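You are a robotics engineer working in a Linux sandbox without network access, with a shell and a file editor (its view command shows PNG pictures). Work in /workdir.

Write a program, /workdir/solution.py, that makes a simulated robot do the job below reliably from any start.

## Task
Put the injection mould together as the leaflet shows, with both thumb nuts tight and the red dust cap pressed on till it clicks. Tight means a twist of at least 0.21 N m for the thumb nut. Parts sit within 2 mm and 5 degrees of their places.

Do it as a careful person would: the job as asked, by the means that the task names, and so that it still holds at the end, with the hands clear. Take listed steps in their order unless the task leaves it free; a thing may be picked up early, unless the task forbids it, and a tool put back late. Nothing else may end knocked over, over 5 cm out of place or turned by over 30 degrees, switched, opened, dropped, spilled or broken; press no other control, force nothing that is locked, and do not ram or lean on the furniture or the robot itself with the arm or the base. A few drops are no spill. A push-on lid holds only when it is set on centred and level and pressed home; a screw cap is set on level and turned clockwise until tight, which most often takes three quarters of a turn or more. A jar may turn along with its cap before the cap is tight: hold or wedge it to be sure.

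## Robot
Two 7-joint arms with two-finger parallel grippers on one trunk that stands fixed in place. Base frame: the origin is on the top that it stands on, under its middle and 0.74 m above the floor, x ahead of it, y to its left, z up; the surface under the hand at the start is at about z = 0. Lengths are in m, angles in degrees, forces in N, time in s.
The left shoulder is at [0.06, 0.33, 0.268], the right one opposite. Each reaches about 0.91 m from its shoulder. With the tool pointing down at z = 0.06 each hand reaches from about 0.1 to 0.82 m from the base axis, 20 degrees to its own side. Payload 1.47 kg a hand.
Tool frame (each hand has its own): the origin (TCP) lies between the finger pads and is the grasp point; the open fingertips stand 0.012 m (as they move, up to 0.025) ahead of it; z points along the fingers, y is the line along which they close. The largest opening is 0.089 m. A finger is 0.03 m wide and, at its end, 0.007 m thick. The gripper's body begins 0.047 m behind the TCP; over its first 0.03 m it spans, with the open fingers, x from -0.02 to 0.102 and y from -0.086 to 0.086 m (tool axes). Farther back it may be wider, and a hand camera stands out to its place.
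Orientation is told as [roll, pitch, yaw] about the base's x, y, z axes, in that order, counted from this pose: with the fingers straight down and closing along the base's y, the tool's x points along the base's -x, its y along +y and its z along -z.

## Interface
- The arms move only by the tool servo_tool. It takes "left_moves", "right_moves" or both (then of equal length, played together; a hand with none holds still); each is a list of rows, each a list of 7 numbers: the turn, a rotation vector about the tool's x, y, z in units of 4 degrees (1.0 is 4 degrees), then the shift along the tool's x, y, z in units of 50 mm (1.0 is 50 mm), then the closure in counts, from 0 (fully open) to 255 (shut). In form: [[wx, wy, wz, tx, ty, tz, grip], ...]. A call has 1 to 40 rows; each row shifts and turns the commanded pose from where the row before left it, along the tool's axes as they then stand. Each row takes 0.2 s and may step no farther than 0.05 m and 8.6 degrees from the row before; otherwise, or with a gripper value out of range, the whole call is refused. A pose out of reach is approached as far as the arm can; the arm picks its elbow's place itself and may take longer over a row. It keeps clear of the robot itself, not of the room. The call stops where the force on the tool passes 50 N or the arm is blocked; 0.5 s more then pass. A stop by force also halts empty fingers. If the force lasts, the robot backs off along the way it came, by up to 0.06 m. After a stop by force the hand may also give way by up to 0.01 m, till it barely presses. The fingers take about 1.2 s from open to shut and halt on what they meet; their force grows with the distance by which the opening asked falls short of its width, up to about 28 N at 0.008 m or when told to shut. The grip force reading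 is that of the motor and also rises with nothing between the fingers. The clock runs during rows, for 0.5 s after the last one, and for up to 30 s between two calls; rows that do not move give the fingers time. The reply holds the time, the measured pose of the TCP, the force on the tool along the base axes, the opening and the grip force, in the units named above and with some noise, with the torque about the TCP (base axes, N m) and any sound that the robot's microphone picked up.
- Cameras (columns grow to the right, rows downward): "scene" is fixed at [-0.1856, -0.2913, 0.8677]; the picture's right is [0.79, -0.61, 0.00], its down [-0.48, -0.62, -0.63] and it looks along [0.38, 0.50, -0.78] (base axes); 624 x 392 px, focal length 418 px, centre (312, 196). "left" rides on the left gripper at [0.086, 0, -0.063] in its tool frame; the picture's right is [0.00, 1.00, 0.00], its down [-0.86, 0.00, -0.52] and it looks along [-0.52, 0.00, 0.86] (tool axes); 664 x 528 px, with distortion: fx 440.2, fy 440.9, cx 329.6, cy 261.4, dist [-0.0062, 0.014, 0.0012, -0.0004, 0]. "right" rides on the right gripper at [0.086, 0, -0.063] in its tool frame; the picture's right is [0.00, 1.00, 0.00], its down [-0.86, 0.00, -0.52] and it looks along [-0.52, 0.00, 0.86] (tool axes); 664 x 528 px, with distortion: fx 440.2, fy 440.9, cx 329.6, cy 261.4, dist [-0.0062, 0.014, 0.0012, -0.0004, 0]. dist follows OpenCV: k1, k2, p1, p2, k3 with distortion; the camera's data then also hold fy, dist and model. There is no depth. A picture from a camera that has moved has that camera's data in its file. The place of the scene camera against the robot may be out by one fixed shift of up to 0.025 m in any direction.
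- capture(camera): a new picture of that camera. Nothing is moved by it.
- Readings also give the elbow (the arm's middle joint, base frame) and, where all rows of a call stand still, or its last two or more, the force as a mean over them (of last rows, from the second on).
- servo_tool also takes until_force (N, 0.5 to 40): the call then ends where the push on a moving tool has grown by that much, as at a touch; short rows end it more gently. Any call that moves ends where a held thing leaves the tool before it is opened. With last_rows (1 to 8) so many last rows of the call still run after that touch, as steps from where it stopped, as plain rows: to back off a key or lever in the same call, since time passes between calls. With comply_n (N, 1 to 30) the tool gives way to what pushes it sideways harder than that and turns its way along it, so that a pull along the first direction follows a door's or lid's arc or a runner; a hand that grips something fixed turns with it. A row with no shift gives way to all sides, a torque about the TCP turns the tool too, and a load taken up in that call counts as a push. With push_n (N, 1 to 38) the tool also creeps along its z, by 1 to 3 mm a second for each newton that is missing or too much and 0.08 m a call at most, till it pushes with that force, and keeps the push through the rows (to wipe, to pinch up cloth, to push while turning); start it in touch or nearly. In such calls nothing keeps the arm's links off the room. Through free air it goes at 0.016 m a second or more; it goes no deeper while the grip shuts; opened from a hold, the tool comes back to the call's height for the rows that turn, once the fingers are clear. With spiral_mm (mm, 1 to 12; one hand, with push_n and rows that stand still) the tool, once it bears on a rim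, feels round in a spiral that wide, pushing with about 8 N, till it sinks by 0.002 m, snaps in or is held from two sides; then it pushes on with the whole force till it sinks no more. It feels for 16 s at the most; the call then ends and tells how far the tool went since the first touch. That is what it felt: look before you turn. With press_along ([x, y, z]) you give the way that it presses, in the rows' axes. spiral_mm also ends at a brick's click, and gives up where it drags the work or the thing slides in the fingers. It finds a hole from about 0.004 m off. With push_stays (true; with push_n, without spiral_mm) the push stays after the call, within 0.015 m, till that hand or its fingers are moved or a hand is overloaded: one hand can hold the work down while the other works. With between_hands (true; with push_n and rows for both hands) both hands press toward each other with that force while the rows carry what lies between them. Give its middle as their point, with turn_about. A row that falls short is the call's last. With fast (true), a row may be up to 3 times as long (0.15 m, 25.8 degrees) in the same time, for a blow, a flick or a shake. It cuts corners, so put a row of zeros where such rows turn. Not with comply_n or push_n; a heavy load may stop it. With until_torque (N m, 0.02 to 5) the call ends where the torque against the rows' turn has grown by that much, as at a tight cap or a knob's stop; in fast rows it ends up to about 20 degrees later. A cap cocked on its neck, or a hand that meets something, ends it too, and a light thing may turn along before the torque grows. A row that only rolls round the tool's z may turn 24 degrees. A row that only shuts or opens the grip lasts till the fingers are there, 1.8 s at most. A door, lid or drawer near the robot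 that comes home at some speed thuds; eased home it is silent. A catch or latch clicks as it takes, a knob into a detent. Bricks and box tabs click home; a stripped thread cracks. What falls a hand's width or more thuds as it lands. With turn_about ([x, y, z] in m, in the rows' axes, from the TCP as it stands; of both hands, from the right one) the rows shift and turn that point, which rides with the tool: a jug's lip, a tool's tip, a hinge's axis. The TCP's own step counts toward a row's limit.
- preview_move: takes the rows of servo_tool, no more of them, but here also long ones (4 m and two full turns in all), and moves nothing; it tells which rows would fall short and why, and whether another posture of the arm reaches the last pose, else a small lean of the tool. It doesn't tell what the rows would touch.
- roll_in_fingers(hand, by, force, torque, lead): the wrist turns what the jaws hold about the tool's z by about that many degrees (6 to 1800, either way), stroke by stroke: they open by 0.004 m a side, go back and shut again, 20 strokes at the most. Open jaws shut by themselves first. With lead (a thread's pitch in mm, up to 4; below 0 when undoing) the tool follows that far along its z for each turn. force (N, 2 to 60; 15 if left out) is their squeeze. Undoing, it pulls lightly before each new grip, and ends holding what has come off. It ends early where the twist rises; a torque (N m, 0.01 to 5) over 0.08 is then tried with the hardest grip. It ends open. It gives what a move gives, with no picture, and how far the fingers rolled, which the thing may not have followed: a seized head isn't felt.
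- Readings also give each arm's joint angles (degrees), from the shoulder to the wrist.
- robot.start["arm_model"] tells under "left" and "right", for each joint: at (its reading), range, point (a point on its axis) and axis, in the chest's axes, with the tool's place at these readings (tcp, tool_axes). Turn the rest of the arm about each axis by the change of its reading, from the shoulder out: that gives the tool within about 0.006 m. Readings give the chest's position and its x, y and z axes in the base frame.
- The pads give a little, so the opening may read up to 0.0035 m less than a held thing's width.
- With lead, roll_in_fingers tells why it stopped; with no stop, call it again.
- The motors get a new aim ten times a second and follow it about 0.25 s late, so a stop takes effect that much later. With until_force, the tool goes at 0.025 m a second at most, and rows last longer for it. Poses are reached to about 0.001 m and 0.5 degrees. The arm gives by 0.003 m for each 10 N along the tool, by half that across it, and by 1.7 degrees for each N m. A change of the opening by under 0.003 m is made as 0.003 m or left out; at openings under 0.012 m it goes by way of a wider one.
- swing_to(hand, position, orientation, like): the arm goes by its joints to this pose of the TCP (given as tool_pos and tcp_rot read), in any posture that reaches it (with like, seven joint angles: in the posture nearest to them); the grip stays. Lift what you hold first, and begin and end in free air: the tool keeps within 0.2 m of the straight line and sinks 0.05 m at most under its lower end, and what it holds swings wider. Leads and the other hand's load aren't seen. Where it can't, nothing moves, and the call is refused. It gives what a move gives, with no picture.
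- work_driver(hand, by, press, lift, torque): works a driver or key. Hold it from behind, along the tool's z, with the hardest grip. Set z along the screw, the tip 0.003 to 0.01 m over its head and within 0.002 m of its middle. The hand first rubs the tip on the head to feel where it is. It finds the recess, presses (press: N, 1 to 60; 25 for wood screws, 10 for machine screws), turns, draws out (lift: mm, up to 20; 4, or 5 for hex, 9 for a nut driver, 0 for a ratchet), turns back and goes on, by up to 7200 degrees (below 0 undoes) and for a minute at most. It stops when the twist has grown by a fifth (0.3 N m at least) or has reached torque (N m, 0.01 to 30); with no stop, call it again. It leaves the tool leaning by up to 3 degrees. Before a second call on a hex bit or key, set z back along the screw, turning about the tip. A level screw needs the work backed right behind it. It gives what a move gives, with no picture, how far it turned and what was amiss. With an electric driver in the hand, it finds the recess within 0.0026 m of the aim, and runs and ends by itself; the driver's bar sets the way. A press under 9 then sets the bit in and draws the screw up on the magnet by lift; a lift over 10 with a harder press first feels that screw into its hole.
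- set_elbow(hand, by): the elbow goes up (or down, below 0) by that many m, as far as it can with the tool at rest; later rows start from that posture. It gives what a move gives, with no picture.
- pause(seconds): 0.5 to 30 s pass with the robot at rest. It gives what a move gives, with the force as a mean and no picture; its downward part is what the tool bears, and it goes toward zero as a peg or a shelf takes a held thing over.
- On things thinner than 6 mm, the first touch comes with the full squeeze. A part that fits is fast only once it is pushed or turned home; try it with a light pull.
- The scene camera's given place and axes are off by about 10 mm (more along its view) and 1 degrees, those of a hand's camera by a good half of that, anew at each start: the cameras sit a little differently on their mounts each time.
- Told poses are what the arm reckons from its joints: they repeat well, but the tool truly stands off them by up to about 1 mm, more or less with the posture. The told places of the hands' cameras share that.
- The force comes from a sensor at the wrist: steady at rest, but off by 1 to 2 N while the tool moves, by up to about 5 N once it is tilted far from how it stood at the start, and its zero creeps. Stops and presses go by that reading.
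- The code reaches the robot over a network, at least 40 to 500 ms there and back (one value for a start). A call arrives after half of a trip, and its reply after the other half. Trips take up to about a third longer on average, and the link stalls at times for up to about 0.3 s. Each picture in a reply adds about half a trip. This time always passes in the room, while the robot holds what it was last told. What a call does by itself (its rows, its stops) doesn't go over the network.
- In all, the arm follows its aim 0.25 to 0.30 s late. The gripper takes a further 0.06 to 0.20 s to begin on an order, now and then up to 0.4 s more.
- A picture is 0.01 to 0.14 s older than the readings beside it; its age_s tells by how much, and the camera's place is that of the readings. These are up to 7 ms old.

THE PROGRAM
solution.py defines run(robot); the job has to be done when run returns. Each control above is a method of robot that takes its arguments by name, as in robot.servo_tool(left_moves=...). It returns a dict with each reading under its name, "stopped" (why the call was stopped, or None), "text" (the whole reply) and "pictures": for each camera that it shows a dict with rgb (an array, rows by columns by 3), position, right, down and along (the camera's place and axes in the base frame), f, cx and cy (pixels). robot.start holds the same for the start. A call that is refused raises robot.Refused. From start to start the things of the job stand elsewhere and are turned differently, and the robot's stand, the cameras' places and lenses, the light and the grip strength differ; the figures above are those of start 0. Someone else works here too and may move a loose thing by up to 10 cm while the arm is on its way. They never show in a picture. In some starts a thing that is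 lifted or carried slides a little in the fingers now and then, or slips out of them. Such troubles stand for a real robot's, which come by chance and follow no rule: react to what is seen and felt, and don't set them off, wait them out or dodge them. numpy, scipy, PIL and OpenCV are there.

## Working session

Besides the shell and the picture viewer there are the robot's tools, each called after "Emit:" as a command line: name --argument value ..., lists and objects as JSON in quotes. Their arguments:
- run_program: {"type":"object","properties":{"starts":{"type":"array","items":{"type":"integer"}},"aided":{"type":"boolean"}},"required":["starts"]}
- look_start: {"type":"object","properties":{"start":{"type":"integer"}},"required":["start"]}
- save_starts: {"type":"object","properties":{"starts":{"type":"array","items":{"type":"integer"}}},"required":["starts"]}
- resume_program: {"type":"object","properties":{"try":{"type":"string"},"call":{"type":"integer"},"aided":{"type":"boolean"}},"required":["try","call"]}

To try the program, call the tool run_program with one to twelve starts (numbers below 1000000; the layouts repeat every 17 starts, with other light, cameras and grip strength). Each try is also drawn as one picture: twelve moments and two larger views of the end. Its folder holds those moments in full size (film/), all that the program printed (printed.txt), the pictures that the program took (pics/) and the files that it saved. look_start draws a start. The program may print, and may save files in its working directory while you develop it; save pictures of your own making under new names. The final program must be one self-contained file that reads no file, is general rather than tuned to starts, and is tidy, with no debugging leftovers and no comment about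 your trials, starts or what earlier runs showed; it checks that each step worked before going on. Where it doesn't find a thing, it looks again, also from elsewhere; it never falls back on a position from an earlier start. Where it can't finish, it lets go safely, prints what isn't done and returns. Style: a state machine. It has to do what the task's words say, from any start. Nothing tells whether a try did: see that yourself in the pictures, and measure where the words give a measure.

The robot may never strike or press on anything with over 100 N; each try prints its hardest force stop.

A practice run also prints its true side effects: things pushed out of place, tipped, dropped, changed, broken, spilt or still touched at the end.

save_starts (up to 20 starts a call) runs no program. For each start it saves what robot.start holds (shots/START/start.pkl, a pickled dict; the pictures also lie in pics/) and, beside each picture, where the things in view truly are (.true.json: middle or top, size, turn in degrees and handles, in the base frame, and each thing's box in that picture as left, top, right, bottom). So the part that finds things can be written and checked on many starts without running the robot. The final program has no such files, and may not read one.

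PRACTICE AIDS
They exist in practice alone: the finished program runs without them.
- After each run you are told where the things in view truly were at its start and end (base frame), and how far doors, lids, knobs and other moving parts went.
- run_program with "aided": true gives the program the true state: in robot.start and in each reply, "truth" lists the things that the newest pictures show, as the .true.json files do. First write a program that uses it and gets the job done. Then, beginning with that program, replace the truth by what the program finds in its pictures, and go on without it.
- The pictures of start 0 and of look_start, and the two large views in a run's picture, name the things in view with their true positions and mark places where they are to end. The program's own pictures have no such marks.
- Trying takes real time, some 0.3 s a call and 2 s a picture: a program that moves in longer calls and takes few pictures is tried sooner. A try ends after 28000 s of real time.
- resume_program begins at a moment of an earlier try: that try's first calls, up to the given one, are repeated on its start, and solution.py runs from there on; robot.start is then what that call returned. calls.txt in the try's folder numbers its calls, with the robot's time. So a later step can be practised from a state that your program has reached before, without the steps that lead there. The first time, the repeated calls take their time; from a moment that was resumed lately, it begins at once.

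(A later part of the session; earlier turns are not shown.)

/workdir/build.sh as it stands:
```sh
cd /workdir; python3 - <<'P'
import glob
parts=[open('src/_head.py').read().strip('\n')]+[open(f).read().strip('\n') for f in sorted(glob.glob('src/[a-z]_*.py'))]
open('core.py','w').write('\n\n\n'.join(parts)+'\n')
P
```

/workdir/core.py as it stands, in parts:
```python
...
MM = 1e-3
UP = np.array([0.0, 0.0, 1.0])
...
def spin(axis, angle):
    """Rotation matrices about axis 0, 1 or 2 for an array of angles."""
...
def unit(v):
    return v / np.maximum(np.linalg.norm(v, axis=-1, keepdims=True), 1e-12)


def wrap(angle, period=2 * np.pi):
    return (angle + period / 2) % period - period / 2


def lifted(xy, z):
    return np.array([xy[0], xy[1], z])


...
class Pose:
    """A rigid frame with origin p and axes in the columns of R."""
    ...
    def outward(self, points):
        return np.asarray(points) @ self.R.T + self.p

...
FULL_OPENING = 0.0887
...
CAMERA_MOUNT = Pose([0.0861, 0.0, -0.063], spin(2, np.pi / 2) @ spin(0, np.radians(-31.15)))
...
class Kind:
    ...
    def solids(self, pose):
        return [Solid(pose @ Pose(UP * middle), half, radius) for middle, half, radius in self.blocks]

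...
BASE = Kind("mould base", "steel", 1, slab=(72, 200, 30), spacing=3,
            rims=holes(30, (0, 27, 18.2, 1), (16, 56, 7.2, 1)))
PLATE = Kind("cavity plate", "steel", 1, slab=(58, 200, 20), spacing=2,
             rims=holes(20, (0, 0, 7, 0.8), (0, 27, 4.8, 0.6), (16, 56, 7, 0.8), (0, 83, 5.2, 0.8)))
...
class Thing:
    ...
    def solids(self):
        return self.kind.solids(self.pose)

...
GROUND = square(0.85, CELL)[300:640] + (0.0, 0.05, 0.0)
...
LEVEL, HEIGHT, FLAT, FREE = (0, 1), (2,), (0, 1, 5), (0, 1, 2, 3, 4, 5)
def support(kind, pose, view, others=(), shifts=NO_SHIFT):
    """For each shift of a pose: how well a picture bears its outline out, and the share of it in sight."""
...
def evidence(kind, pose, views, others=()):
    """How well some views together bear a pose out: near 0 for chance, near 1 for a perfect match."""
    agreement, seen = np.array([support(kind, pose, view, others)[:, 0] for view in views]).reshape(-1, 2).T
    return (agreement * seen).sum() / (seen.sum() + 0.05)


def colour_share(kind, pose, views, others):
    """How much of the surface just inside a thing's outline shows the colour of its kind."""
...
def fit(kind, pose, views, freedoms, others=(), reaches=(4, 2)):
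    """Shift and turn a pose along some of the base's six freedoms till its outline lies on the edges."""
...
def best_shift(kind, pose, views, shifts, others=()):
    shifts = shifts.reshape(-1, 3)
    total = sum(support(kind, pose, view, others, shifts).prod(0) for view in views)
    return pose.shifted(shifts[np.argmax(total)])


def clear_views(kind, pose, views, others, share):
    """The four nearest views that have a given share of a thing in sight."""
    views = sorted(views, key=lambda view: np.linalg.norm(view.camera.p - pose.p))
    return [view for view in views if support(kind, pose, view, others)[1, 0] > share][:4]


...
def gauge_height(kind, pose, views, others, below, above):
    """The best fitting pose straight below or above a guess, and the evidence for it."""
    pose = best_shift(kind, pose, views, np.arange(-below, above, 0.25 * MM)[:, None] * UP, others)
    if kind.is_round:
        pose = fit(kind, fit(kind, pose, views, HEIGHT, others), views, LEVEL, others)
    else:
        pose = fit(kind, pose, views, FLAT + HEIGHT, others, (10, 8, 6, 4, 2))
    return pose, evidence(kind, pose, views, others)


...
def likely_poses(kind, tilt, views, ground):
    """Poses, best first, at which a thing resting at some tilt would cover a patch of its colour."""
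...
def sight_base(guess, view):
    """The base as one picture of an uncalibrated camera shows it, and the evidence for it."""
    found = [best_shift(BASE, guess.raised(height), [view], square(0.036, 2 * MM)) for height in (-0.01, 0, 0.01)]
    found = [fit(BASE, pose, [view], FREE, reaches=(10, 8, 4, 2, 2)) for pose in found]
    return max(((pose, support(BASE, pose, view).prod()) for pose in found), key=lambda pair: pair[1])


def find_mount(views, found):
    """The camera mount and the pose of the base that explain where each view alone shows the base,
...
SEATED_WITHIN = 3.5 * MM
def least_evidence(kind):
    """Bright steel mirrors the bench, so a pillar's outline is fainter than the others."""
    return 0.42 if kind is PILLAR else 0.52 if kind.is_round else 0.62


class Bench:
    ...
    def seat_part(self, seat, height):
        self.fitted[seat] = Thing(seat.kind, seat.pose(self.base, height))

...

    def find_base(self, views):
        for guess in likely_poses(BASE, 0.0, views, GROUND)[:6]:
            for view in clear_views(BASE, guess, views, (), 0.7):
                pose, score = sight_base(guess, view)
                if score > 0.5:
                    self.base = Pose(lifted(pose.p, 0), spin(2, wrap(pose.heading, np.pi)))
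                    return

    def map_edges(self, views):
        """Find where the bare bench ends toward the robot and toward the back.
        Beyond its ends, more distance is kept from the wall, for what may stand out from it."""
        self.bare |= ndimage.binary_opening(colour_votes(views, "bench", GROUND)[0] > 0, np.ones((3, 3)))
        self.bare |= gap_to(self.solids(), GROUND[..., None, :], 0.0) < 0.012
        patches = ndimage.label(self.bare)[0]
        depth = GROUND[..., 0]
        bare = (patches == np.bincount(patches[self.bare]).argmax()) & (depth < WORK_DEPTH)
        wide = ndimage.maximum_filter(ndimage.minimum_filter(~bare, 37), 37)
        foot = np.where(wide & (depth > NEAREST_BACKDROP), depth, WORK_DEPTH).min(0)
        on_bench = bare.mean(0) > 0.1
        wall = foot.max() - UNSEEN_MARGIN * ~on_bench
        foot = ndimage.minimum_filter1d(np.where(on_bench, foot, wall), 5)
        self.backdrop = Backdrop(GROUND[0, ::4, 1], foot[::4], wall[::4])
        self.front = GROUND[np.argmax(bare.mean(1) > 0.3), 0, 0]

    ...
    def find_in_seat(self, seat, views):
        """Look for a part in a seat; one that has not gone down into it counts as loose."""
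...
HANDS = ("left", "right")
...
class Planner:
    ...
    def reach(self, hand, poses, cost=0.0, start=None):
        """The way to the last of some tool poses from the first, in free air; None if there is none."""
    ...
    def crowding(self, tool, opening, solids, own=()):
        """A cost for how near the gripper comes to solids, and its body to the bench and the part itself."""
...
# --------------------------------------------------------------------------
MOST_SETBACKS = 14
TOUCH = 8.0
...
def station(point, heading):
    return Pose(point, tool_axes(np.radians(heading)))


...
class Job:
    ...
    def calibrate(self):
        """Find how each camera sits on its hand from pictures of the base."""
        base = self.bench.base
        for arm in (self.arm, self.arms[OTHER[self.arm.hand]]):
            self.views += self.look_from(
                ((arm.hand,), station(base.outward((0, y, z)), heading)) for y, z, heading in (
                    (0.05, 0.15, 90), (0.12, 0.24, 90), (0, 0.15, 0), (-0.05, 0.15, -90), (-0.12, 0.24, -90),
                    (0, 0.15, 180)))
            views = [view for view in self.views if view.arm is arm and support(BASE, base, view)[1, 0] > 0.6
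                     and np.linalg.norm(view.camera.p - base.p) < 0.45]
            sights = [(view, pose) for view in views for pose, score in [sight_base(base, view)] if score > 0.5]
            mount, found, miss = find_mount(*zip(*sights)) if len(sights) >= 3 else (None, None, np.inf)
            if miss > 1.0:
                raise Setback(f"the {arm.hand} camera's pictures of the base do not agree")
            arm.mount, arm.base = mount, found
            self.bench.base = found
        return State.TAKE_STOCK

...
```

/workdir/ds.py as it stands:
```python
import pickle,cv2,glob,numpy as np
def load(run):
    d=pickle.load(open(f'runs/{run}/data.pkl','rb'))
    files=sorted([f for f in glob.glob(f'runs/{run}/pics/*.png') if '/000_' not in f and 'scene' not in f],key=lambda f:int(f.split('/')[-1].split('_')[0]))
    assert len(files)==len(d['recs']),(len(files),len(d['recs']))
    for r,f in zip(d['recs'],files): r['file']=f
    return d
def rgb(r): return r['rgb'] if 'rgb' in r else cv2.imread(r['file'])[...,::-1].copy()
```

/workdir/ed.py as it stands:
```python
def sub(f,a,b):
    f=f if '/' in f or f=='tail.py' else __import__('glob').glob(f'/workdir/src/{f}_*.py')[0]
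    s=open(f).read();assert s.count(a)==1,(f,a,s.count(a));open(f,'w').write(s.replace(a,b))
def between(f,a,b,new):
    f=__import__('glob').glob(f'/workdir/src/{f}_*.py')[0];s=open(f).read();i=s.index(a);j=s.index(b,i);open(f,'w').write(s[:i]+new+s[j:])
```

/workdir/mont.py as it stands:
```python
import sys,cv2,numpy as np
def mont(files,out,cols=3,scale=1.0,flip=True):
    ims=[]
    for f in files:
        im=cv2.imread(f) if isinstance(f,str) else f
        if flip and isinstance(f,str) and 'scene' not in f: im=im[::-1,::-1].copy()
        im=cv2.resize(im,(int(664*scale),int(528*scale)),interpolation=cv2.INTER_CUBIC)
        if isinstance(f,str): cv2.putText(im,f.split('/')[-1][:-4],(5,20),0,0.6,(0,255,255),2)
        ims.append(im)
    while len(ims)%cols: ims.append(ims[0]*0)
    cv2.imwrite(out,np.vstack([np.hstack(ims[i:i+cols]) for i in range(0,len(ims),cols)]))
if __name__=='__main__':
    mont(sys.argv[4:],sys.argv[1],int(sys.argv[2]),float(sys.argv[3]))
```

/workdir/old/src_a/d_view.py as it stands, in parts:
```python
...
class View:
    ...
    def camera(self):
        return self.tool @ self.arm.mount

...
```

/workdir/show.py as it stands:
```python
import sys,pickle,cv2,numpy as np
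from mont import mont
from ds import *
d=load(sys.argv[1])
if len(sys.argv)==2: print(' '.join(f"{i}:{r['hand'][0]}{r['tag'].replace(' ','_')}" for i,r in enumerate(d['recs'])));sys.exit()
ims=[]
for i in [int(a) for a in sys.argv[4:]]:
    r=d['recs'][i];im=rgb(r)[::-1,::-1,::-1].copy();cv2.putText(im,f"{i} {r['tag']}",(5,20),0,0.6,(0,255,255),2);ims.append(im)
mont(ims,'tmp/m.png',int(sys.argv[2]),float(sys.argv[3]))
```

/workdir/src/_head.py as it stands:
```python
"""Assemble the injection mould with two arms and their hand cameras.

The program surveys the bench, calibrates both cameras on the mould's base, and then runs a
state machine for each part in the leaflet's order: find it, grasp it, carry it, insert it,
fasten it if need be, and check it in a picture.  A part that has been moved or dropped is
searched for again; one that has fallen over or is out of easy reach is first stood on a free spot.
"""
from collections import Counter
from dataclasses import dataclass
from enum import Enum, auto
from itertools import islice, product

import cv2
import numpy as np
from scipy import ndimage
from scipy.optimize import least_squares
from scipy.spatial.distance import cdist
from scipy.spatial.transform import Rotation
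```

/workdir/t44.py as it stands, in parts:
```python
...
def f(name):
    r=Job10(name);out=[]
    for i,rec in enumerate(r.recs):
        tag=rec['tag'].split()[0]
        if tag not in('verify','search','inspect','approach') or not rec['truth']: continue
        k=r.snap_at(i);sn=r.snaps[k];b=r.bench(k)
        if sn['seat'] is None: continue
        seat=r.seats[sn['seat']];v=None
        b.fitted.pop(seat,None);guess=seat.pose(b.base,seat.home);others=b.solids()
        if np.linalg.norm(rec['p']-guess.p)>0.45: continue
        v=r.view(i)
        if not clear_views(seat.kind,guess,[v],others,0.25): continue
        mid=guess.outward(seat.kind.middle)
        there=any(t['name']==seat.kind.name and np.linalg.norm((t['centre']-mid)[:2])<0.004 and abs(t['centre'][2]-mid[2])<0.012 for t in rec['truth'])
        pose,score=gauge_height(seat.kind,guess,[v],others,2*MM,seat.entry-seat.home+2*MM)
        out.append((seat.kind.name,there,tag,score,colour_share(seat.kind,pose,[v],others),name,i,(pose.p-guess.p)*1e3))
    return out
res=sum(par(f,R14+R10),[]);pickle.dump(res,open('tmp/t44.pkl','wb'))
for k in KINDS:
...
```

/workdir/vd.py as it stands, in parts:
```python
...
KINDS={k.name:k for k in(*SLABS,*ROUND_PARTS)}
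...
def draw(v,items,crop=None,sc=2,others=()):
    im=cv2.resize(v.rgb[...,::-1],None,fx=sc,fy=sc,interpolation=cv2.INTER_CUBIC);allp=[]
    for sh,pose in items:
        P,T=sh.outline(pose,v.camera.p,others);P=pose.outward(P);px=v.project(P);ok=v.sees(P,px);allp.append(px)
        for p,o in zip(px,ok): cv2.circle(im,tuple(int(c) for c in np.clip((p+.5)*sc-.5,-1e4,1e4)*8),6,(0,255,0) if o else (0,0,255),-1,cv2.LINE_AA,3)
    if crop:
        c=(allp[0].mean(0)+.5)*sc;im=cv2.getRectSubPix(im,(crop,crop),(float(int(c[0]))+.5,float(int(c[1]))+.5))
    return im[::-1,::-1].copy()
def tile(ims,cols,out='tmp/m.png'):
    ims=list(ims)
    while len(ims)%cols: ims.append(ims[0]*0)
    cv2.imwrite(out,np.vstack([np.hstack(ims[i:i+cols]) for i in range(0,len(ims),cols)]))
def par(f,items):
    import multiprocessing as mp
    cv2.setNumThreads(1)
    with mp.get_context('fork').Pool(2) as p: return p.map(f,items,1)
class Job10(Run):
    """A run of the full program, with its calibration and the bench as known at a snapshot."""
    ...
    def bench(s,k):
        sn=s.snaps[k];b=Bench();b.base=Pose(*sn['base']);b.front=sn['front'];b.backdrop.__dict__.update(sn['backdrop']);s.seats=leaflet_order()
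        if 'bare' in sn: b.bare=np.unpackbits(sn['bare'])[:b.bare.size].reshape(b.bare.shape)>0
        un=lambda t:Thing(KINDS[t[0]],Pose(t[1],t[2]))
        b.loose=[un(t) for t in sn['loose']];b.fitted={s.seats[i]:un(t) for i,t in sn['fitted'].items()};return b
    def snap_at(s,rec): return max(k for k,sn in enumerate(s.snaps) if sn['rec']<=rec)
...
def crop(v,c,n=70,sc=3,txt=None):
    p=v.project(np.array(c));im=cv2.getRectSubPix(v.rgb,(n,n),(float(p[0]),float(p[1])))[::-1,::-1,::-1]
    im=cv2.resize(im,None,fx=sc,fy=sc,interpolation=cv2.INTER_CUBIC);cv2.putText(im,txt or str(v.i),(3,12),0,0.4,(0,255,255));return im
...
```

```bash
cd /workdir; cat > t46.py <<'E'
from vd import *
ST=((0.05, 0.15, 90), (0.12, 0.24, 90), (0, 0.15, 0), (-0.05, 0.15, -90), (-0.12, 0.24, -90),(0, 0.15, 180))
for wall in (0.56,0.6):
  for bx,by in ((0.28,0.22),(0.28,0.12),(0.23,0.22),(0.28,-0.18),(0.23,-0.23),(0.28,-0.28)):
    b=Bench();b.backdrop.wall=wall;P=Planner(b);base=Pose((bx,by,0));line=f'{wall} {bx} {by}'
    for h in HANDS:
        line+=' | '+h
        for y,z,hd in ST:
            t=station(base.outward((0,y,z)),hd);c=P.crowding(t,FULL_OPENING,());r=P.reach(h,[t],c) if np.isfinite(c) else None
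            line+=' %.1f'%r.cost if r else ' -- ' if np.isfinite(c) else ' cr '
    print(line)
E
python3 t46.py; sed -n 40,66p runs/015_start19/calls.txt | tr '\n' ' '; python3 show.py 015_start19 | cut -c1-400
```

```text
0.56 0.28 0.22 | left 0.1 0.1 0.1 0.1 0.1 0.1 | right 0.2 --  0.2 0.2 0.1 0.2
0.56 0.28 0.12 | left 0.1 0.1 0.1 0.1 0.1 0.1 | right 0.2 0.2 0.2 0.1 0.1 0.2
0.56 0.23 0.22 | left 0.7 0.1 0.4 0.1 0.1 0.4 | right 0.5 --  0.2 0.2 0.1 0.2
0.56 0.28 -0.18 | left 0.2 0.1 0.2 0.2 0.2 0.2 | right 0.1 0.1 0.1 0.1 0.1 0.1
0.56 0.23 -0.23 | left 0.2 0.1 0.2 0.6 --  0.2 | right 0.1 0.1 0.5 0.7 0.1 0.5
0.56 0.28 -0.28 | left 0.2 0.2 0.2 0.2 --  0.2 | right 0.1 0.1 0.1 0.1 0.1 0.1
0.6 0.28 0.22 | left 0.1 0.1 0.1 0.1 0.1 0.1 | right 0.2 --  0.2 0.2 0.1 0.2
0.6 0.28 0.12 | left 0.1 0.1 0.1 0.1 0.1 0.1 | right 0.2 0.2 0.2 0.1 0.1 0.2
0.6 0.23 0.22 | left 0.7 0.1 0.4 0.1 0.1 0.4 | right 0.5 --  0.2 0.2 0.1 0.2
0.6 0.28 -0.18 | left 0.2 0.1 0.2 0.2 0.2 0.2 | right 0.1 0.1 0.1 0.1 0.1 0.1
0.6 0.23 -0.23 | left 0.2 0.1 0.2 0.6 --  0.2 | right 0.1 0.1 0.5 0.7 0.1 0.5
0.6 0.28 -0.28 | left 0.2 0.2 0.2 0.2 --  0.2 | right 0.1 0.1 0.1 0.1 0.1 0.1
40 63.5 s capture 41 65.6 s swing_to 42 66.8 s pause 43 67.0 s capture 44 71.0 s swing_to 45 72.2 s swing_to 46 73.4 s pause 47 73.6 s capture 48 75.3 s swing_to 49 76.5 s pause 50 76.6 s capture 51 78.7 s swing_to 52 79.8 s pause 53 80.0 s capture 54 84.3 s swing_to 55 85.6 s swing_to 56 87.1 s swing_to 57 89.1 s swing_to 58 93.0 s swing_to 59 94.6 s swing_to 60 96.8 s swing_to 61 97.9 s pause 62 98.1 s capture 63 99.7 s pause 64 100.7 s swing_to 65 101.9 s pause 66 102.0 s capture 0:lsurvey_ 1:lsurvey_ 2:lsurvey_ 3:lsurvey_ 4:lsurvey_ 5:lsurvey_ 6:rsurvey_ 7:rsurvey_ 8:rsurvey_ 9:rsurvey_ 10:rsurvey_ 11:rsurvey_ 12:rcalibrate_ 13:rcalibrate_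 14:rcalibrate_ 15:rcalibrate_ 16:rcalibrate_ 17:rcalibrate_ 18:rcalibrate_ 19:rcalibrate_ 20:rcalibrate_ 21:rcalibrate_ 22:rcalibrate_ 23:rcalibrate_ 24:rcalibrate_ 25:rcalibrate_ 26:rcalibrate_
```

```bash
cd /workdir; cat > t47.py <<'E'
from vd import *
r=Job10('015_start19');print(r.snaps[-1]['base'],r.snaps[-1]['arms']['left']['bench_tone'],r.snaps[-1]['arms']['right']['bench_tone'])
views=[r.view(i) for i in range(12)]
for guess in likely_poses(BASE, 0.0, views, GROUND)[:6]:
    print(guess.p,np.degrees(guess.heading))
    for view in clear_views(BASE, guess, views, (), 0.7):
        pose, score = sight_base(guess, view);print('   ',view.i,pose.p,np.degrees([pose.heading,pose.tilt]),score)
E
python3 t47.py; python3 show.py 015_start19 3 0.62 1 2 3 4 8 12
```

```text
(array([0.42, 0.2 , 0.  ]), array([[ 0.87,  0.49,  0.  ],
       [-0.49,  0.87,  0.  ],
       [ 0.  ,  0.  ,  1.  ]])) [5.05 0.18 0.04] [4.9  0.19 0.08]
[0.42 0.24 0.  ] 156.0
    4 [ 0.42  0.24 -0.01] [155.84  19.3 ] 0.3849783396737849
    1 [ 0.41  0.24 -0.  ] [153.71  15.2 ] 0.48574379137187773
    3 [ 0.45  0.3  -0.06] [153.27   9.89] 0.47771519400175516
    0 [ 0.42  0.2  -0.03] [150.53   7.65] 0.5284793869284831
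[0.27 0.22 0.  ] -0.0
    4 [0.29 0.22 0.01] [-0.41  1.37] 0.8478237962049735
    1 [0.27 0.23 0.01] [-0.61  1.29] 0.8798010747179726
    3 [0.29 0.21 0.01] [-0.24  1.14] 0.9294937851623241
    8 [0.27 0.21 0.01] [0.93 0.53] 0.8801499722211777
[ 0.47 -0.75  0.  ] 8.0
    11 [ 0.47 -0.72 -0.  ] [9.46 1.17] 0.07230736533596392
[ 0.47 -0.8   0.  ] -0.0
    11 [ 0.49 -0.82 -0.01] [0.26 0.99] 0.04056459128134297
[ 0.52 -0.48  0.  ] 92.0
    11 [ 0.52 -0.51  0.01] [91.18  1.58] 0.07157489419182331
    6 [ 0.55 -0.44 -0.02] [91.63  2.87] 0.17695127477071562
[ 0.58 -0.6   0.  ] 20.0
    11 [ 0.56 -0.61  0.01] [18.61  5.93] 0.041223725184064634
```

View /workdir/tmp/m.png

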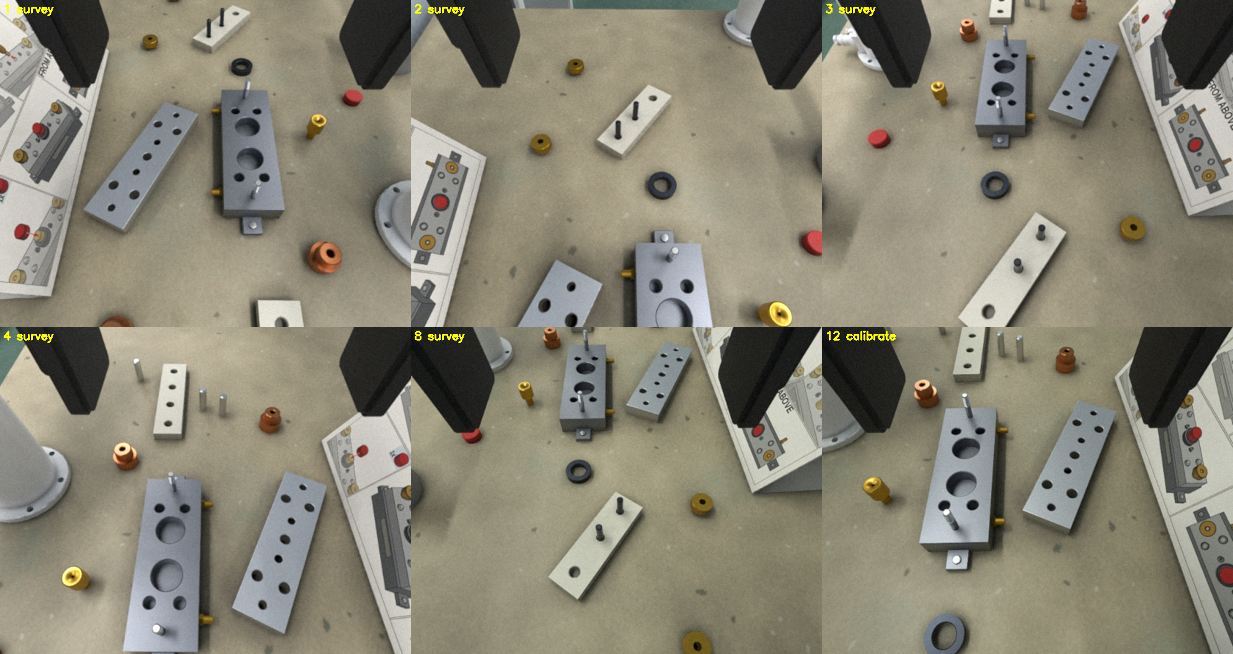

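```bash
cd /workdir; python3 - <<'E'
from ed import *
between('g','    def find_base(self, views):','    def map_edges','''    def find_base(self, views):
        sights = [sight_base(guess, view) for guess in likely_poses(BASE, 0.0, views, GROUND)[:4]
                  for view in clear_views(BASE, guess, views, (), 0.7)]
        pose, score = max(sights, key=lambda pair: pair[1], default=(None, 0.0))
        if score > least_evidence(BASE):
            self.base = Pose(lifted(pose.p, 0), spin(2, wrap(pose.heading, np.pi)))

''')
sub('i','''            sights = [(view, pose) for view in views for pose, score in [sight_base(base, view)] if score > 0.5]
''','''            sights = [(view, pose) for view in views for pose, score in [sight_base(base, view)]
                      if score > least_evidence(BASE)]
''')
sub('i','''            if miss > 1.0:
''','''            if miss > 1.0:
                self.bench.base, self.views = None, []
''')
sub('i','MOST_SETBACKS = 14','MOST_SETBACKS = 24')
E
sh build.sh; cat > t47.py <<'E'
from vd import *
import glob
def f(name):
    r=Job10(name)
    for a in r.arms.values(): a.mount=CAMERA_MOUNT
    views=r.views('survey');b=Bench();t0=time.time();b.find_base(views);t0=time.time()-t0;true=r.snaps[-1]['base'][0] if name!='015_start19' else np.array([.28,.22,0])
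    good,bad=[],[]
    for guess in likely_poses(BASE, 0.0, views, GROUND)[:4]:
        for view in clear_views(BASE, guess, views, (), 0.7):
            pose, score = sight_base(guess, view);(good if np.linalg.norm(pose.p-true)<0.04 else bad).append(score)
    s=f'{name} err {(b.base.p-true)[:2]*1e3//1} best {max(good):.2f} false {max(bad+[0]):.2f} cpu {t0:.0f}'
    if name!='015_start19':
      views+=r.views('calibrate')
      for h,arm in r.arms.items():
        vs=[v for v in views if v.arm is arm and support(BASE,b.base,v)[1,0]>0.6 and np.linalg.norm(v.camera.p-b.base.p)<0.45]
        S=[(v,*sight_base(b.base,v)) for v in vs];ok=[(v,p) for v,p,sc in S if sc>0.62]
        s+=f' | {len(ok)}/{len(S)} min {min(x[2] for x in S):.2f} miss {find_mount(*zip(*ok))[2]:.2f}'
    return s
print('\n'.join(par(f,[n[5:] for n in sorted(glob.glob('runs/01[045]_*'))])))
E
time python3 t47.py
```

```text
010_start0 err [-2.  0.] best 0.95 false 0.48 cpu 5 | 8/8 min 0.85 miss 0.29 | 6/6 min 0.85 miss 0.19
010_start1 err [  4. -10.] best 0.94 false 0.48 cpu 5 | 8/8 min 0.82 miss 0.20 | 6/6 min 0.87 miss 0.21
010_start10 err [ 1. -7.] best 0.91 false 0.46 cpu 6 | 8/8 min 0.85 miss 0.23 | 8/8 min 0.83 miss 0.24
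010_start11 err [5. 3.] best 0.94 false 0.49 cpu 4 | 8/8 min 0.85 miss 0.17 | 7/7 min 0.81 miss 0.46
010_start13 err [  1. -14.] best 0.94 false 0.49 cpu 6 | 8/8 min 0.84 miss 0.45 | 8/8 min 0.75 miss 0.22
010_start14 err [  0. -11.] best 0.94 false 0.50 cpu 7 | 4/4 min 0.82 miss 0.14 | 8/8 min 0.85 miss 0.24
010_start15 err [ 1. -1.] best 0.92 false 0.51 cpu 4 | 6/6 min 0.86 miss 0.17 | 8/8 min 0.82 miss 0.21
010_start16 err [-2. -4.] best 0.91 false 0.45 cpu 5 | 8/8 min 0.85 miss 0.41 | 8/8 min 0.85 miss 0.28
010_start4 err [-2. -4.] best 0.95 false 0.48 cpu 4 | 8/8 min 0.83 miss 0.22 | 6/6 min 0.81 miss 0.24
010_start7 err [ 1. -2.] best 0.92 false 0.46 cpu 5 | 8/8 min 0.86 miss 0.24 | 8/8 min 0.86 miss 0.20
010_start8 err [-6.  1.] best 0.93 false 0.50 cpu 4 | 8/8 min 0.84 miss 0.26 | 8/8 min 0.85 miss 0.19
010_start9 err [-4.  0.] best 0.88 false 0.35 cpu 5 | 6/6 min 0.84 miss 0.16 | 8/8 min 0.81 miss 0.31
014_start0 err [-2.  0.] best 0.95 false 0.47 cpu 4 | 8/8 min 0.84 miss 0.30 | 6/6 min 0.85 miss 0.19
014_start12 err [-4.  3.] best 0.90 false 0.47 cpu 5 | 8/8 min 0.85 miss 0.28 | 8/8 min 0.85 miss 0.27
014_start14 err [  0. -12.] best 0.94 false 0.50 cpu 6 | 5/5 min 0.83 miss 0.10 | 8/8 min 0.84 miss 0.25
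014_start15 err [ 0. -1.] best 0.94 false 0.50 cpu 5 | 6/6 min 0.85 miss 0.22 | 8/8 min 0.80 miss 0.20
014_start2 err [ 2. -4.] best 0.94 false 0.54 cpu 4 | 8/8 min 0.86 miss 0.25 | 5/5 min 0.86 miss 0.28
014_start3 err [ 2. -3.] best 0.90 false 0.51 cpu 5 | 7/7 min 0.74 miss 0.18 | 8/8 min 0.86 miss 0.34
014_start5 err [-1. -5.] best 0.91 false 0.49 cpu 4 | 8/8 min 0.87 miss 0.25 | 8/8 min 0.85 miss 0.19
014_start6 err [-1.  0.] best 0.88 false 0.44 cpu 4 | 8/8 min 0.67 miss 0.22 | 8/8 min 0.85 miss 0.27
015_start17 err [-2.  1.] best 0.93 false 0.47 cpu 4 | 8/8 min 0.85 miss 0.26 | 6/6 min 0.86 miss 0.13
015_start18 err [-4.  7.] best 0.94 false 0.47 cpu 6 | 8/8 min 0.85 miss 0.31 | 6/6 min 0.83 miss 0.29
015_start19 err [ 8. -9.] best 0.93 false 0.53 cpu 5
015_start20 err [-2. -4.] best 0.90 false 0.51 cpu 4 | 6/7 min 0.61 miss 0.15 | 8/8 min 0.85 miss 0.14
015_start21 err [-4. -9.] best 0.94 false 0.47 cpu 6 | 8/8 min 0.84 miss 0.26 | 6/6 min 0.84 miss 0.24
015_start22 err [-2.  2.] best 0.92 false 0.46 cpu 4 | 8/8 min 0.86 miss 0.23 | 8/8 min 0.84 miss 0.29
015_start23 err [ 0. 11.] best 0.90 false 0.41 cpu 4 | 8/8 min 0.75 miss 0.24 | 8/8 min 0.84 miss 0.24
015_start24 err [5. 1.] best 0.91 false 0.46 cpu 5 | 8/8 min 0.84 miss 0.29 | 8/8 min 0.84 miss 0.22
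015_start25 err [ 3. -7.] best 0.92 false 0.49 cpu 5 | 8/8 min 0.85 miss 0.23 | 8/8 min 0.84 miss 0.18
015_start26 err [ 7. -4.] best 0.92 false 0.14 cpu 4 | 6/6 min 0.85 miss 0.14 | 8/8 min 0.82 miss 0.32
015_start27 err [6. 2.] best 0.93 false 0.46 cpu 5 | 8/8 min 0.87 miss 0.22 | 8/8 min 0.86 miss 0.17
015_start28 err [-5.  1.] best 0.93 false 0.48 cpu 5 | 8/8 min 0.85 miss 0.20 | 7/7 min 0.77 miss 0.22
real	4m24.333s
user	8m20.621s
sys	0m22.255s
```

```bash
cd /workdir; grep -B7 -A6 "^verify:" runs/015_start24/log.txt runs/015_start26/log.txt | cut -c18-190; grep -B6 -A3 "REFUSED" runs/015_start28/log.txt | cut -c1-150; grep -h -c "push_n" runs/015_*/log.txt | tr '\n' ' '
```

```text
log.txt-   held [-13.6  -0.5  53.4] open 12.1 right hd 0 lean -12 c 1.95  | truth-est [ 1.1 -0.2 -0. ] tilt 1
log.txt-350 538s pic62 CARRY
log.txt-   gauge guide pillar 1 [ 0.4 -0.1 -0.1] 0.53
log.txt-   held [-13.5  -0.1  53.4] open 12.1 right hd 75 lean -12 c 1.01  | truth-est [ 1.1 -0.3 -0.1] tilt 1
log.txt-357 547s pic63 INSERT
log.txt-359 552s pic63 VERIFY
log.txt-   gauge guide pillar 1 [-0.4 -0.1  1.5] 0.26
log.txt:verify: the guide pillar is not in its seat
log.txt-362 554s pic64 RECOVER
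log.txt-364 556s pic64 SEARCH
log.txt-   gauge guide pillar 4 [-1.5 -0.5 -1.7] 0.39
log.txt-   new  gone [] missing [] cpu 1
log.txt-== guide pillar [489.1 200.9   6. ] tilt 90 left hd 120 lean 32 c 6.68 SHIFT cpu 0
log.txt-377 575s pic68 APPROACH

log.txt-569 1190s pic89 CARRY
log.txt-   gauge locating ring 1 [-0.  -0.   0.1] 0.74
log.txt-   held [-0.2  0.1 26.1] open 37.5 right hd -90 lean 0 c 0.87  | truth-est [-0.7 -0.3  0. ] tilt 0
log.txt-582 1204s pic90 INSERT
log.txt-   call 583 servo_tool {'until_force': 8.0} stopped in row 14 (right hand): the force on the tool changed by as much as tcp [ 0.6  0.2 76. ] F [-0.2, -1.0, 0.6] []
log.txt-584 1210s pic90 VERIFY
log.txt-   gauge locating ring 1 [ 0.3  0.2 -1.5] 0.38
log.txt:verify: the locating ring is not in its seat
log.txt-587 1212s pic91 RECOVER
log.txt-588 1214s pic91 SEARCH
log.txt-   gauge locating ring 4 [ 0.1  0.7 -3.1] 0.62
log.txt-   new  gone [] missing [] cpu 1
log.txt-== dust cap [ 322.5 -359.5    6.2] tilt 0 right hd 60 lean -0 c 0.55  cpu 0
log.txt-601 1238s pic95 APPROACH
   call 453 roll_in_fingers {'by': 1800}  tcp [ 0.2 83.2 80.9] F [0.2, 0.2, 0.5] ['fingers rolled: 1060.0', 'strokes: 7']
   gauge thumb nut 1 [ 0.  -0.  -0.5] 0.88
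   call 462 roll_in_fingers {'by': 1800} the twist at the wrist rose to the torque asked for tcp [ 0.4 83.2 80.9] F [0.1, 0.0, 0.0] ['fingers rolled: 
   gauge thumb nut 1 [-0.   0.  -0.5] 0.89
== thumb nut [  38.8 -208.1    9. ] tilt 0 left hd 135 lean -0 c 1.74  cpu 2
469 866s pic70 APPROACH
   REFUSED 487 swing_to it found no way there; nothing moved
approach: it found no way there; nothing moved
487 902s pic70 RECOVER
== thumb nut [  38.8 -208.1    9. ] tilt 0 left hd 60 lean -0 c 1.76  cpu 2
1 1 0 1 4 3 0 2 3 1 0 2 
```

```bash
cd /workdir; cat > t48.py <<'E'
from vd import *
ims=[]
for name,ids,c in (('015_start26',(89,90,91,92,93,94),(0.28,-0.13,0.058)),('015_start24',(62,63,64,65,66,67),(0.264,-0.036,0.045))):
    r=Job10(name)
    for i in ids:
        v=r.view(i);ims.append(crop(v,c,n=110,sc=2));print(name,i,[(t['centre'],t['tilt']) for t in v.rec['truth'] if np.linalg.norm(np.subtract(t['centre'],c)[:2])<0.01 and t['name'] in('locating ring','guide pillar')])
tile(ims,6)
E
python3 t48.py
```

```text
015_start26 89 [([0.279, -0.13, 0.091], 0)]
015_start26 90 [([0.281, -0.13, 0.055], 0)]
015_start26 91 [([0.281, -0.13, 0.055], 0)]
015_start26 92 [([0.281, -0.13, 0.055], 0)]
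015_start26 93 [([0.281, -0.13, 0.055], 0)]
015_start26 94 [([0.281, -0.13, 0.055], 0)]
015_start24 62 []
015_start24 63 []
015_start24 64 []
015_start24 65 []
015_start24 66 []
015_start24 67 []
```

View /workdir/tmp/m.png

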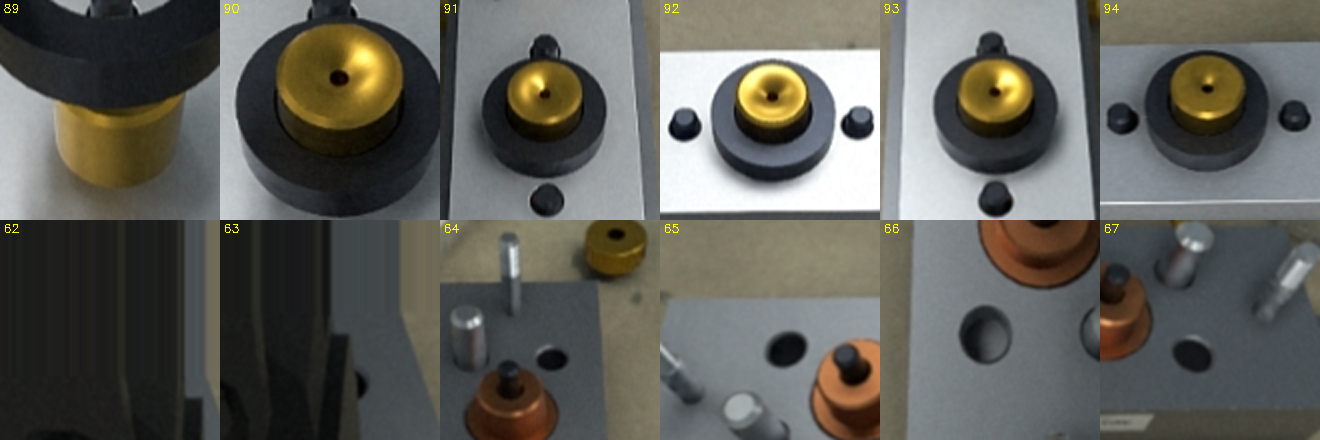

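```bash
cd /workdir; python3 - <<'E'
from ed import *
sub('f','''    """The best fitting pose straight below or above a guess, and the evidence for it."""
    pose = best_shift(kind, pose, views, np.arange(-below, above, 0.25 * MM)[:, None] * UP, others)
''','''    """The best fitting pose below or above a guess, or slightly aside, and the evidence for it."""
    aside = np.linspace(-1.5 * MM, 1.5 * MM, 7)[:, None] * unit(np.cross(UP, views[0].camera.p - pose.p))
    pose = best_shift(kind, pose, views, np.arange(-below, above, 0.25 * MM)[:, None, None] * UP + aside, others)
''')
E
sh build.sh; sed -i 's/par(f,R14+R10)/par(f,R14+R10+[f"015_start{i}" for i in range(17,29) if i!=19])/' t44.py; cat >> t44.py <<'E'
for r in res:
    lim=0.85*least_evidence(KINDS[r[0]])
    if (r[1] and (r[3]<lim+0.1 or r[4]<0.4)) or (not r[1] and r[3]>lim-0.08 and r[4]>0.15): print(*r[:3],'%.2f %.2f'%r[3:5],*r[5:])
E
time python3 t44.py
```

```text
cavity plate   True 30 score [0.58 0.82 0.84 0.85 0.86] colour [0.84 0.9  0.91 0.92 0.94] 0.62
cavity plate   False 74 score [0.06 0.13 0.26 0.37 0.39] colour [0.11 0.47 0.73 0.74 0.79] 0.62
dust cap       True 24 score [0.84 0.86 0.89 0.91 0.91] colour [1. 1. 1. 1. 1.] 0.52
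dust cap       False 31 score [0.4  0.48 0.63 0.74 0.81] colour [0. 0. 0. 0. 0.] 0.52
core insert    True 62 score [0.66 0.68 0.74 0.84 0.87] colour [0.69 0.83 0.87 0.96 0.99] 0.52
core insert    False 53 score [-0.14 -0.02  0.14  0.36  0.59] colour [0. 0. 0. 0. 0.] 0.52
sprue bush     True 28 score [0.79 0.8  0.85 0.89 0.91] colour [0.88 0.92 0.95 0.98 1.  ] 0.52
sprue bush     False 36 score [0.   0.03 0.16 0.26 0.34] colour [0. 0. 0. 0. 0.] 0.52
thumb nut      True 59 score [0.79 0.81 0.85 0.88 0.9 ] colour [0.94 0.95 0.98 1.   1.  ] 0.52
thumb nut      False 85 score [-0.1  -0.02  0.11  0.19  0.35] colour [0. 0. 0. 0. 0.] 0.52
locating ring  True 32 score [0.8  0.82 0.85 0.88 0.9 ] colour [0.34 0.5  0.6  0.67 0.71] 0.52
locating ring  False 6 score [-0.    0.03  0.1   0.35  0.37] colour [0.02 0.02 0.13 0.4  0.47] 0.52
core pin       True 61 score [0.59 0.66 0.73 0.77 0.79] colour [0.38 0.46 0.61 0.71 0.75] 0.52
core pin       False 50 score [-0.13 -0.01  0.18  0.26  0.68] colour [0.   0.   0.   0.41 0.8 ] 0.52
guide pillar   True 126 score [0.33 0.55 0.66 0.73 0.79] colour [0.65 0.95 1.   1.   1.  ] 0.42
guide pillar   False 82 score [-0.1   0.02  0.13  0.22  0.37] colour [0.07 0.21 0.84 0.95 1.  ] 0.42
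guide pillar False search 0.36 0.85 014_start0 104 [ 0.23 -0.59 17.29]
guide pillar False search 0.29 0.32 014_start0 107 [-1.22  0.23 11.67]
guide pillar True verify 0.43 1.00 010_start9 57 [-0.16 -0.04 -0.07]
guide pillar True search 0.44 0.92 010_start9 58 [-0.36 -0.02  1.06]
guide pillar True search 0.33 1.00 010_start9 60 [ 0.09 -0.01 -1.13]
guide pillar False approach 0.29 0.98 010_start14 42 [-1.72  1.14  4.91]
cavity plate True verify 0.58 0.84 015_start21 61 [-1.33 -0.27  3.69]
core pin True verify 0.79 0.38 015_start24 39 [-0.51  0.51  1.34]
guide pillar False search 0.37 0.75 015_start24 53 [-0.19  0.35 17.61]
guide pillar True search 0.39 0.94 015_start24 64 [-1.54 -0.    0.58]
guide pillar True search 0.40 1.00 015_start24 66 [-1.78 -0.    0.33]
locating ring True search 0.88 0.34 015_start26 92 [ 0.02  0.71 -3.4 ]
real	1m4.031s
user	1m54.590s
sys	0m9.008s
```

```bash
cd /workdir; grep -h -A1 VERIFY runs/015_*/log.txt | grep "cavity plate"; cat > t49.py <<'E'
from vd import *
r=Job10('015_start21');i=61;k=r.snap_at(i);b=r.bench(k);seat=r.seats[8];b.fitted.pop(seat,None);v=r.view(i);others=b.solids()
guess=seat.pose(b.base,seat.home);print([t for t in v.rec['truth'] if t['name']=='cavity plate'],guess.p,v.arm.base.p)
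pose,sc=gauge_height(PLATE,guess,[v],others,2*MM,0.038);print((pose.p-guess.p)*1e3,sc)
p2=fit(PLATE,guess,[v],FLAT+HEIGHT,others,(10,8,6,4,2));print((p2.p-guess.p)*1e3,np.degrees(p2.heading),evidence(PLATE,p2,[v],others))
tile([draw(v,[(PLATE,p)],sc=1,others=others) for p in(pose,p2)],2)
E
python3 t49.py
```

```text
   gauge cavity plate 1 [-0.1 -0.1 -0.4] 0.85
   gauge cavity plate 1 [ 0.1  0.1 -0.4] 0.84
   gauge cavity plate 1 [-0.3  0.2 -0.6] 0.84
   gauge cavity plate 1 [-0.5  2.  -0.4] 0.79
   gauge cavity plate 1 [ 0.7  0.4 -0.3] 0.85
   gauge cavity plate 1 [ 0.9  0.3 -0.1] 0.83
   gauge cavity plate 1 [ 0.1 -0.4 -0.4] 0.84
   gauge cavity plate 1 [ 0.6  0.5 -0.3] 0.81
   gauge cavity plate 1 [ 0.4  0.1 -0.5] 0.84
   gauge cavity plate 1 [ 0.  -0.4 -0.7] 0.84
   gauge cavity plate 1 [-0.  -0.2 -0.2] 0.85
[{'name': 'cavity plate', 'centre': [0.28, 0.12, 0.04], 'size': [0.2, 0.058, 0.02], 'yaw': 90.0, 'tilt': 0, 'foot_top_z': [0.03, 0.05]}] [0.28 0.12 0.03] [0.28 0.12 0.  ]
[-1.33 -0.27  3.69] 0.5804381652894948
[-0.52  2.02 -0.39] 0.20798977637924018 0.7866508993839508
```

View /workdir/tmp/m.png

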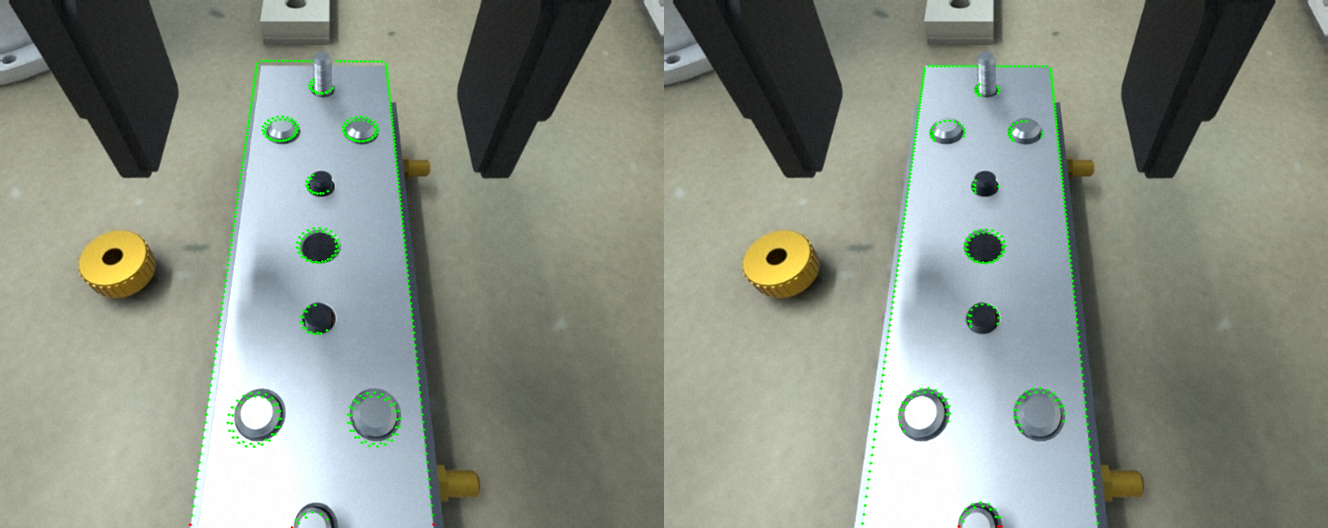

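```bash
cd /workdir; python3 - <<'E'
from ed import *
between('f','def gauge_height','def is_hollow_up','''def gauge_height(kind, guess, views, others, below, above):
    """The best fitting pose below or above a guess, or slightly aside, and the evidence for it."""
    aside = np.linspace(-1.5 * MM, 1.5 * MM, 7)[:, None] * unit(np.cross(UP, views[0].camera.p - guess.p))
    pose = best_shift(kind, guess, views, np.arange(-below, above, 0.25 * MM)[:, None, None] * UP + aside, others)
    if kind.is_round:
        poses = [fit(kind, fit(kind, pose, views, HEIGHT, others), views, LEVEL, others)]
    else:
        poses = [fit(kind, start, views, FLAT + HEIGHT, others, (10, 8, 6, 4, 2)) for start in (guess, pose)]
    return max(((pose, evidence(kind, pose, views, others)) for pose in poses), key=lambda pair: pair[1])


''')
between('g','    def find_in_seat','    def refresh','''    def find_in_seat(self, seat, views):
        """Look for a part in a seat; one that has not gone down into it counts as loose."""
        kind, others = seat.kind, self.solids()
        views = clear_views(kind, seat.pose(self.base, seat.home), views, others, 0.25)
        if not views:
            return
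        guess = seat.pose(views[0].arm.base, seat.home)
        pose, score = gauge_height(kind, guess, views, others, 2 * MM, seat.entry - seat.home + 2 * MM)
        if colour_share(kind, pose, views, others) < 0.2 or np.linalg.norm((pose.p - guess.p)[:2]) > SEATED_WITHIN:
            return
        if pose.p[2] < seat.rest + SEATED_WITHIN and score > 0.85 * least_evidence(kind):
            self.seat_part(seat, seat.rest)
        elif score > least_evidence(kind):
            self.loose.append(Thing(kind, pose))

''')
E
sh build.sh; sed -i 's/b.fitted.pop(seat,None);guess=seat.pose(b.base,seat.home)/b.fitted.pop(seat,None);guess=seat.pose(r.arms[rec["hand"]].base,seat.home)/' t44.py; cat >> t44.py <<'E'
for k in KINDS:
    x=np.array([r[7] for r in res if r[0]==k and r[1] and r[2]=='verify'])
    if len(x): print(k,'max xy',np.linalg.norm(x[:,:2],axis=1).max().round(1),'z',x[:,2].min().round(1),x[:,2].max().round(1))
E
time python3 t44.py | tail -22; grep -h -A1 "CALIBRATE" runs/015_*/log.txt | grep array | cut -c1-200
```

```text
core pin       True 61 score [0.59 0.66 0.73 0.77 0.8 ] colour [0.4  0.46 0.6  0.69 0.71] 0.52
core pin       False 50 score [-0.12 -0.02  0.18  0.26  0.32] colour [0.   0.   0.   0.37 0.8 ] 0.52
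guide pillar   True 126 score [0.33 0.57 0.66 0.73 0.79] colour [0.65 0.95 1.   1.   1.  ] 0.42
guide pillar   False 82 score [-0.1   0.01  0.13  0.22  0.37] colour [0.07 0.21 0.83 0.97 1.  ] 0.42
guide pillar False search 0.36 0.85 014_start0 104 [ 0.23 -0.59 17.29]
guide pillar False search 0.29 0.32 014_start0 107 [-1.22  0.23 11.67]
guide pillar True verify 0.43 1.00 010_start9 57 [ 0.09 -0.    0.54]
guide pillar True search 0.45 0.93 010_start9 58 [-0.24 -0.02  0.33]
guide pillar True search 0.33 1.00 010_start9 60 [ 0.22 -0.05 -0.33]
guide pillar False approach 0.30 0.97 010_start14 42 [-0.84  2.35  6.18]
guide pillar False search 0.37 0.75 015_start24 53 [-0.19  0.35 17.61]
guide pillar True search 0.40 0.94 015_start24 64 [-0.27 -0.02  0.28]
guide pillar True search 0.40 1.00 015_start24 66 [-0.5   0.01  0.6 ]
locating ring True search 0.88 0.34 015_start26 92 [ 0.03  0.45 -1.24]
cavity plate max xy 0.6 z -1.0 0.0
dust cap max xy 0.8 z -0.1 2.2
core insert max xy 1.0 z -0.9 1.5
sprue bush max xy 0.9 z -2.0 3.2
thumb nut max xy 0.6 z 6.5 8.2
locating ring max xy 0.8 z -1.2 3.6
core pin max xy 0.7 z -1.9 1.3
guide pillar max xy 0.9 z -1.3 1.0
   [(array([280.5, 120.3]), np.float64(0.17), array([ 4.7, -0. ,  0.4])), (array([279.9, 120.3]), np.float64(-0.17), array([-2.7, -3. ,  2. ]))]
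   [(array([280. , 119.8]), np.float64(0.06), array([ 6.9, -4.5,  3.1])), (array([280.4, 120. ]), np.float64(0.16), array([-6.4, -0.8, 12.1]))]
   [(array([280.2, -79.8]), np.float64(0.04), array([-7. , -2.8,  5.1])), (array([279.8, -79.7]), np.float64(-0.05), array([ 3.8, -0.1,  6.3]))]
   [(array([280.7, 119.4]), np.float64(0.12), array([-0.2, -2.4,  5.8])), (array([280. , 120.7]), np.float64(0.19), array([-3.8, -3.7,  6.9]))]
   [(array([280.1,  20.1]), np.float64(0.02), array([  4.5,   1.6, -13. ])), (array([280.5,  20.3]), np.float64(0.08), array([ 2.2, -0.9, -5.2]))]
   [(array([279.3, -79.2]), np.float64(0.05), array([ 7.1, -1.4, -5.5])), (array([280.2, -79.5]), np.float64(0.17), array([-8.7,  0.7,  6.1]))]
   [(array([280.3,  20.2]), np.float64(-0.15), array([ 2.4,  5.5, -2.1])), (array([279.3,  20.1]), np.float64(0.1), array([-3.3,  1.7, -3.4]))]
   [(array([279.9,  20. ]), np.float64(-0.04), array([-3.2, -3.8, -0.1])), (array([280.1,  20.1]), np.float64(0.04), array([-5.1,  2. ,  0.9]))]
   [(array([ 279.5, -129.7]), np.float64(0.05), array([ 7.3, -1.6, -5.9])), (array([ 280.9, -129.5]), np.float64(-0.11), array([-2.3,  2.6, -6.8]))]
   [(array([280.4,  20.2]), np.float64(0.15), array([ 2.9, -1.4, -4.6])), (array([279.9,  19.7]), np.float64(0.07), array([ 4.8,  2.2, -2.6]))]
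   [(array([230.5,  70.1]), np.float64(0.17), array([ 3.3, -0.4, -4.1])), (array([229.9,  69.9]), np.float64(0.03), array([ 0.8,  6.5, -5. ]))]
real	1m1.733s
user	1m52.403s
sys	0m7.881s
```

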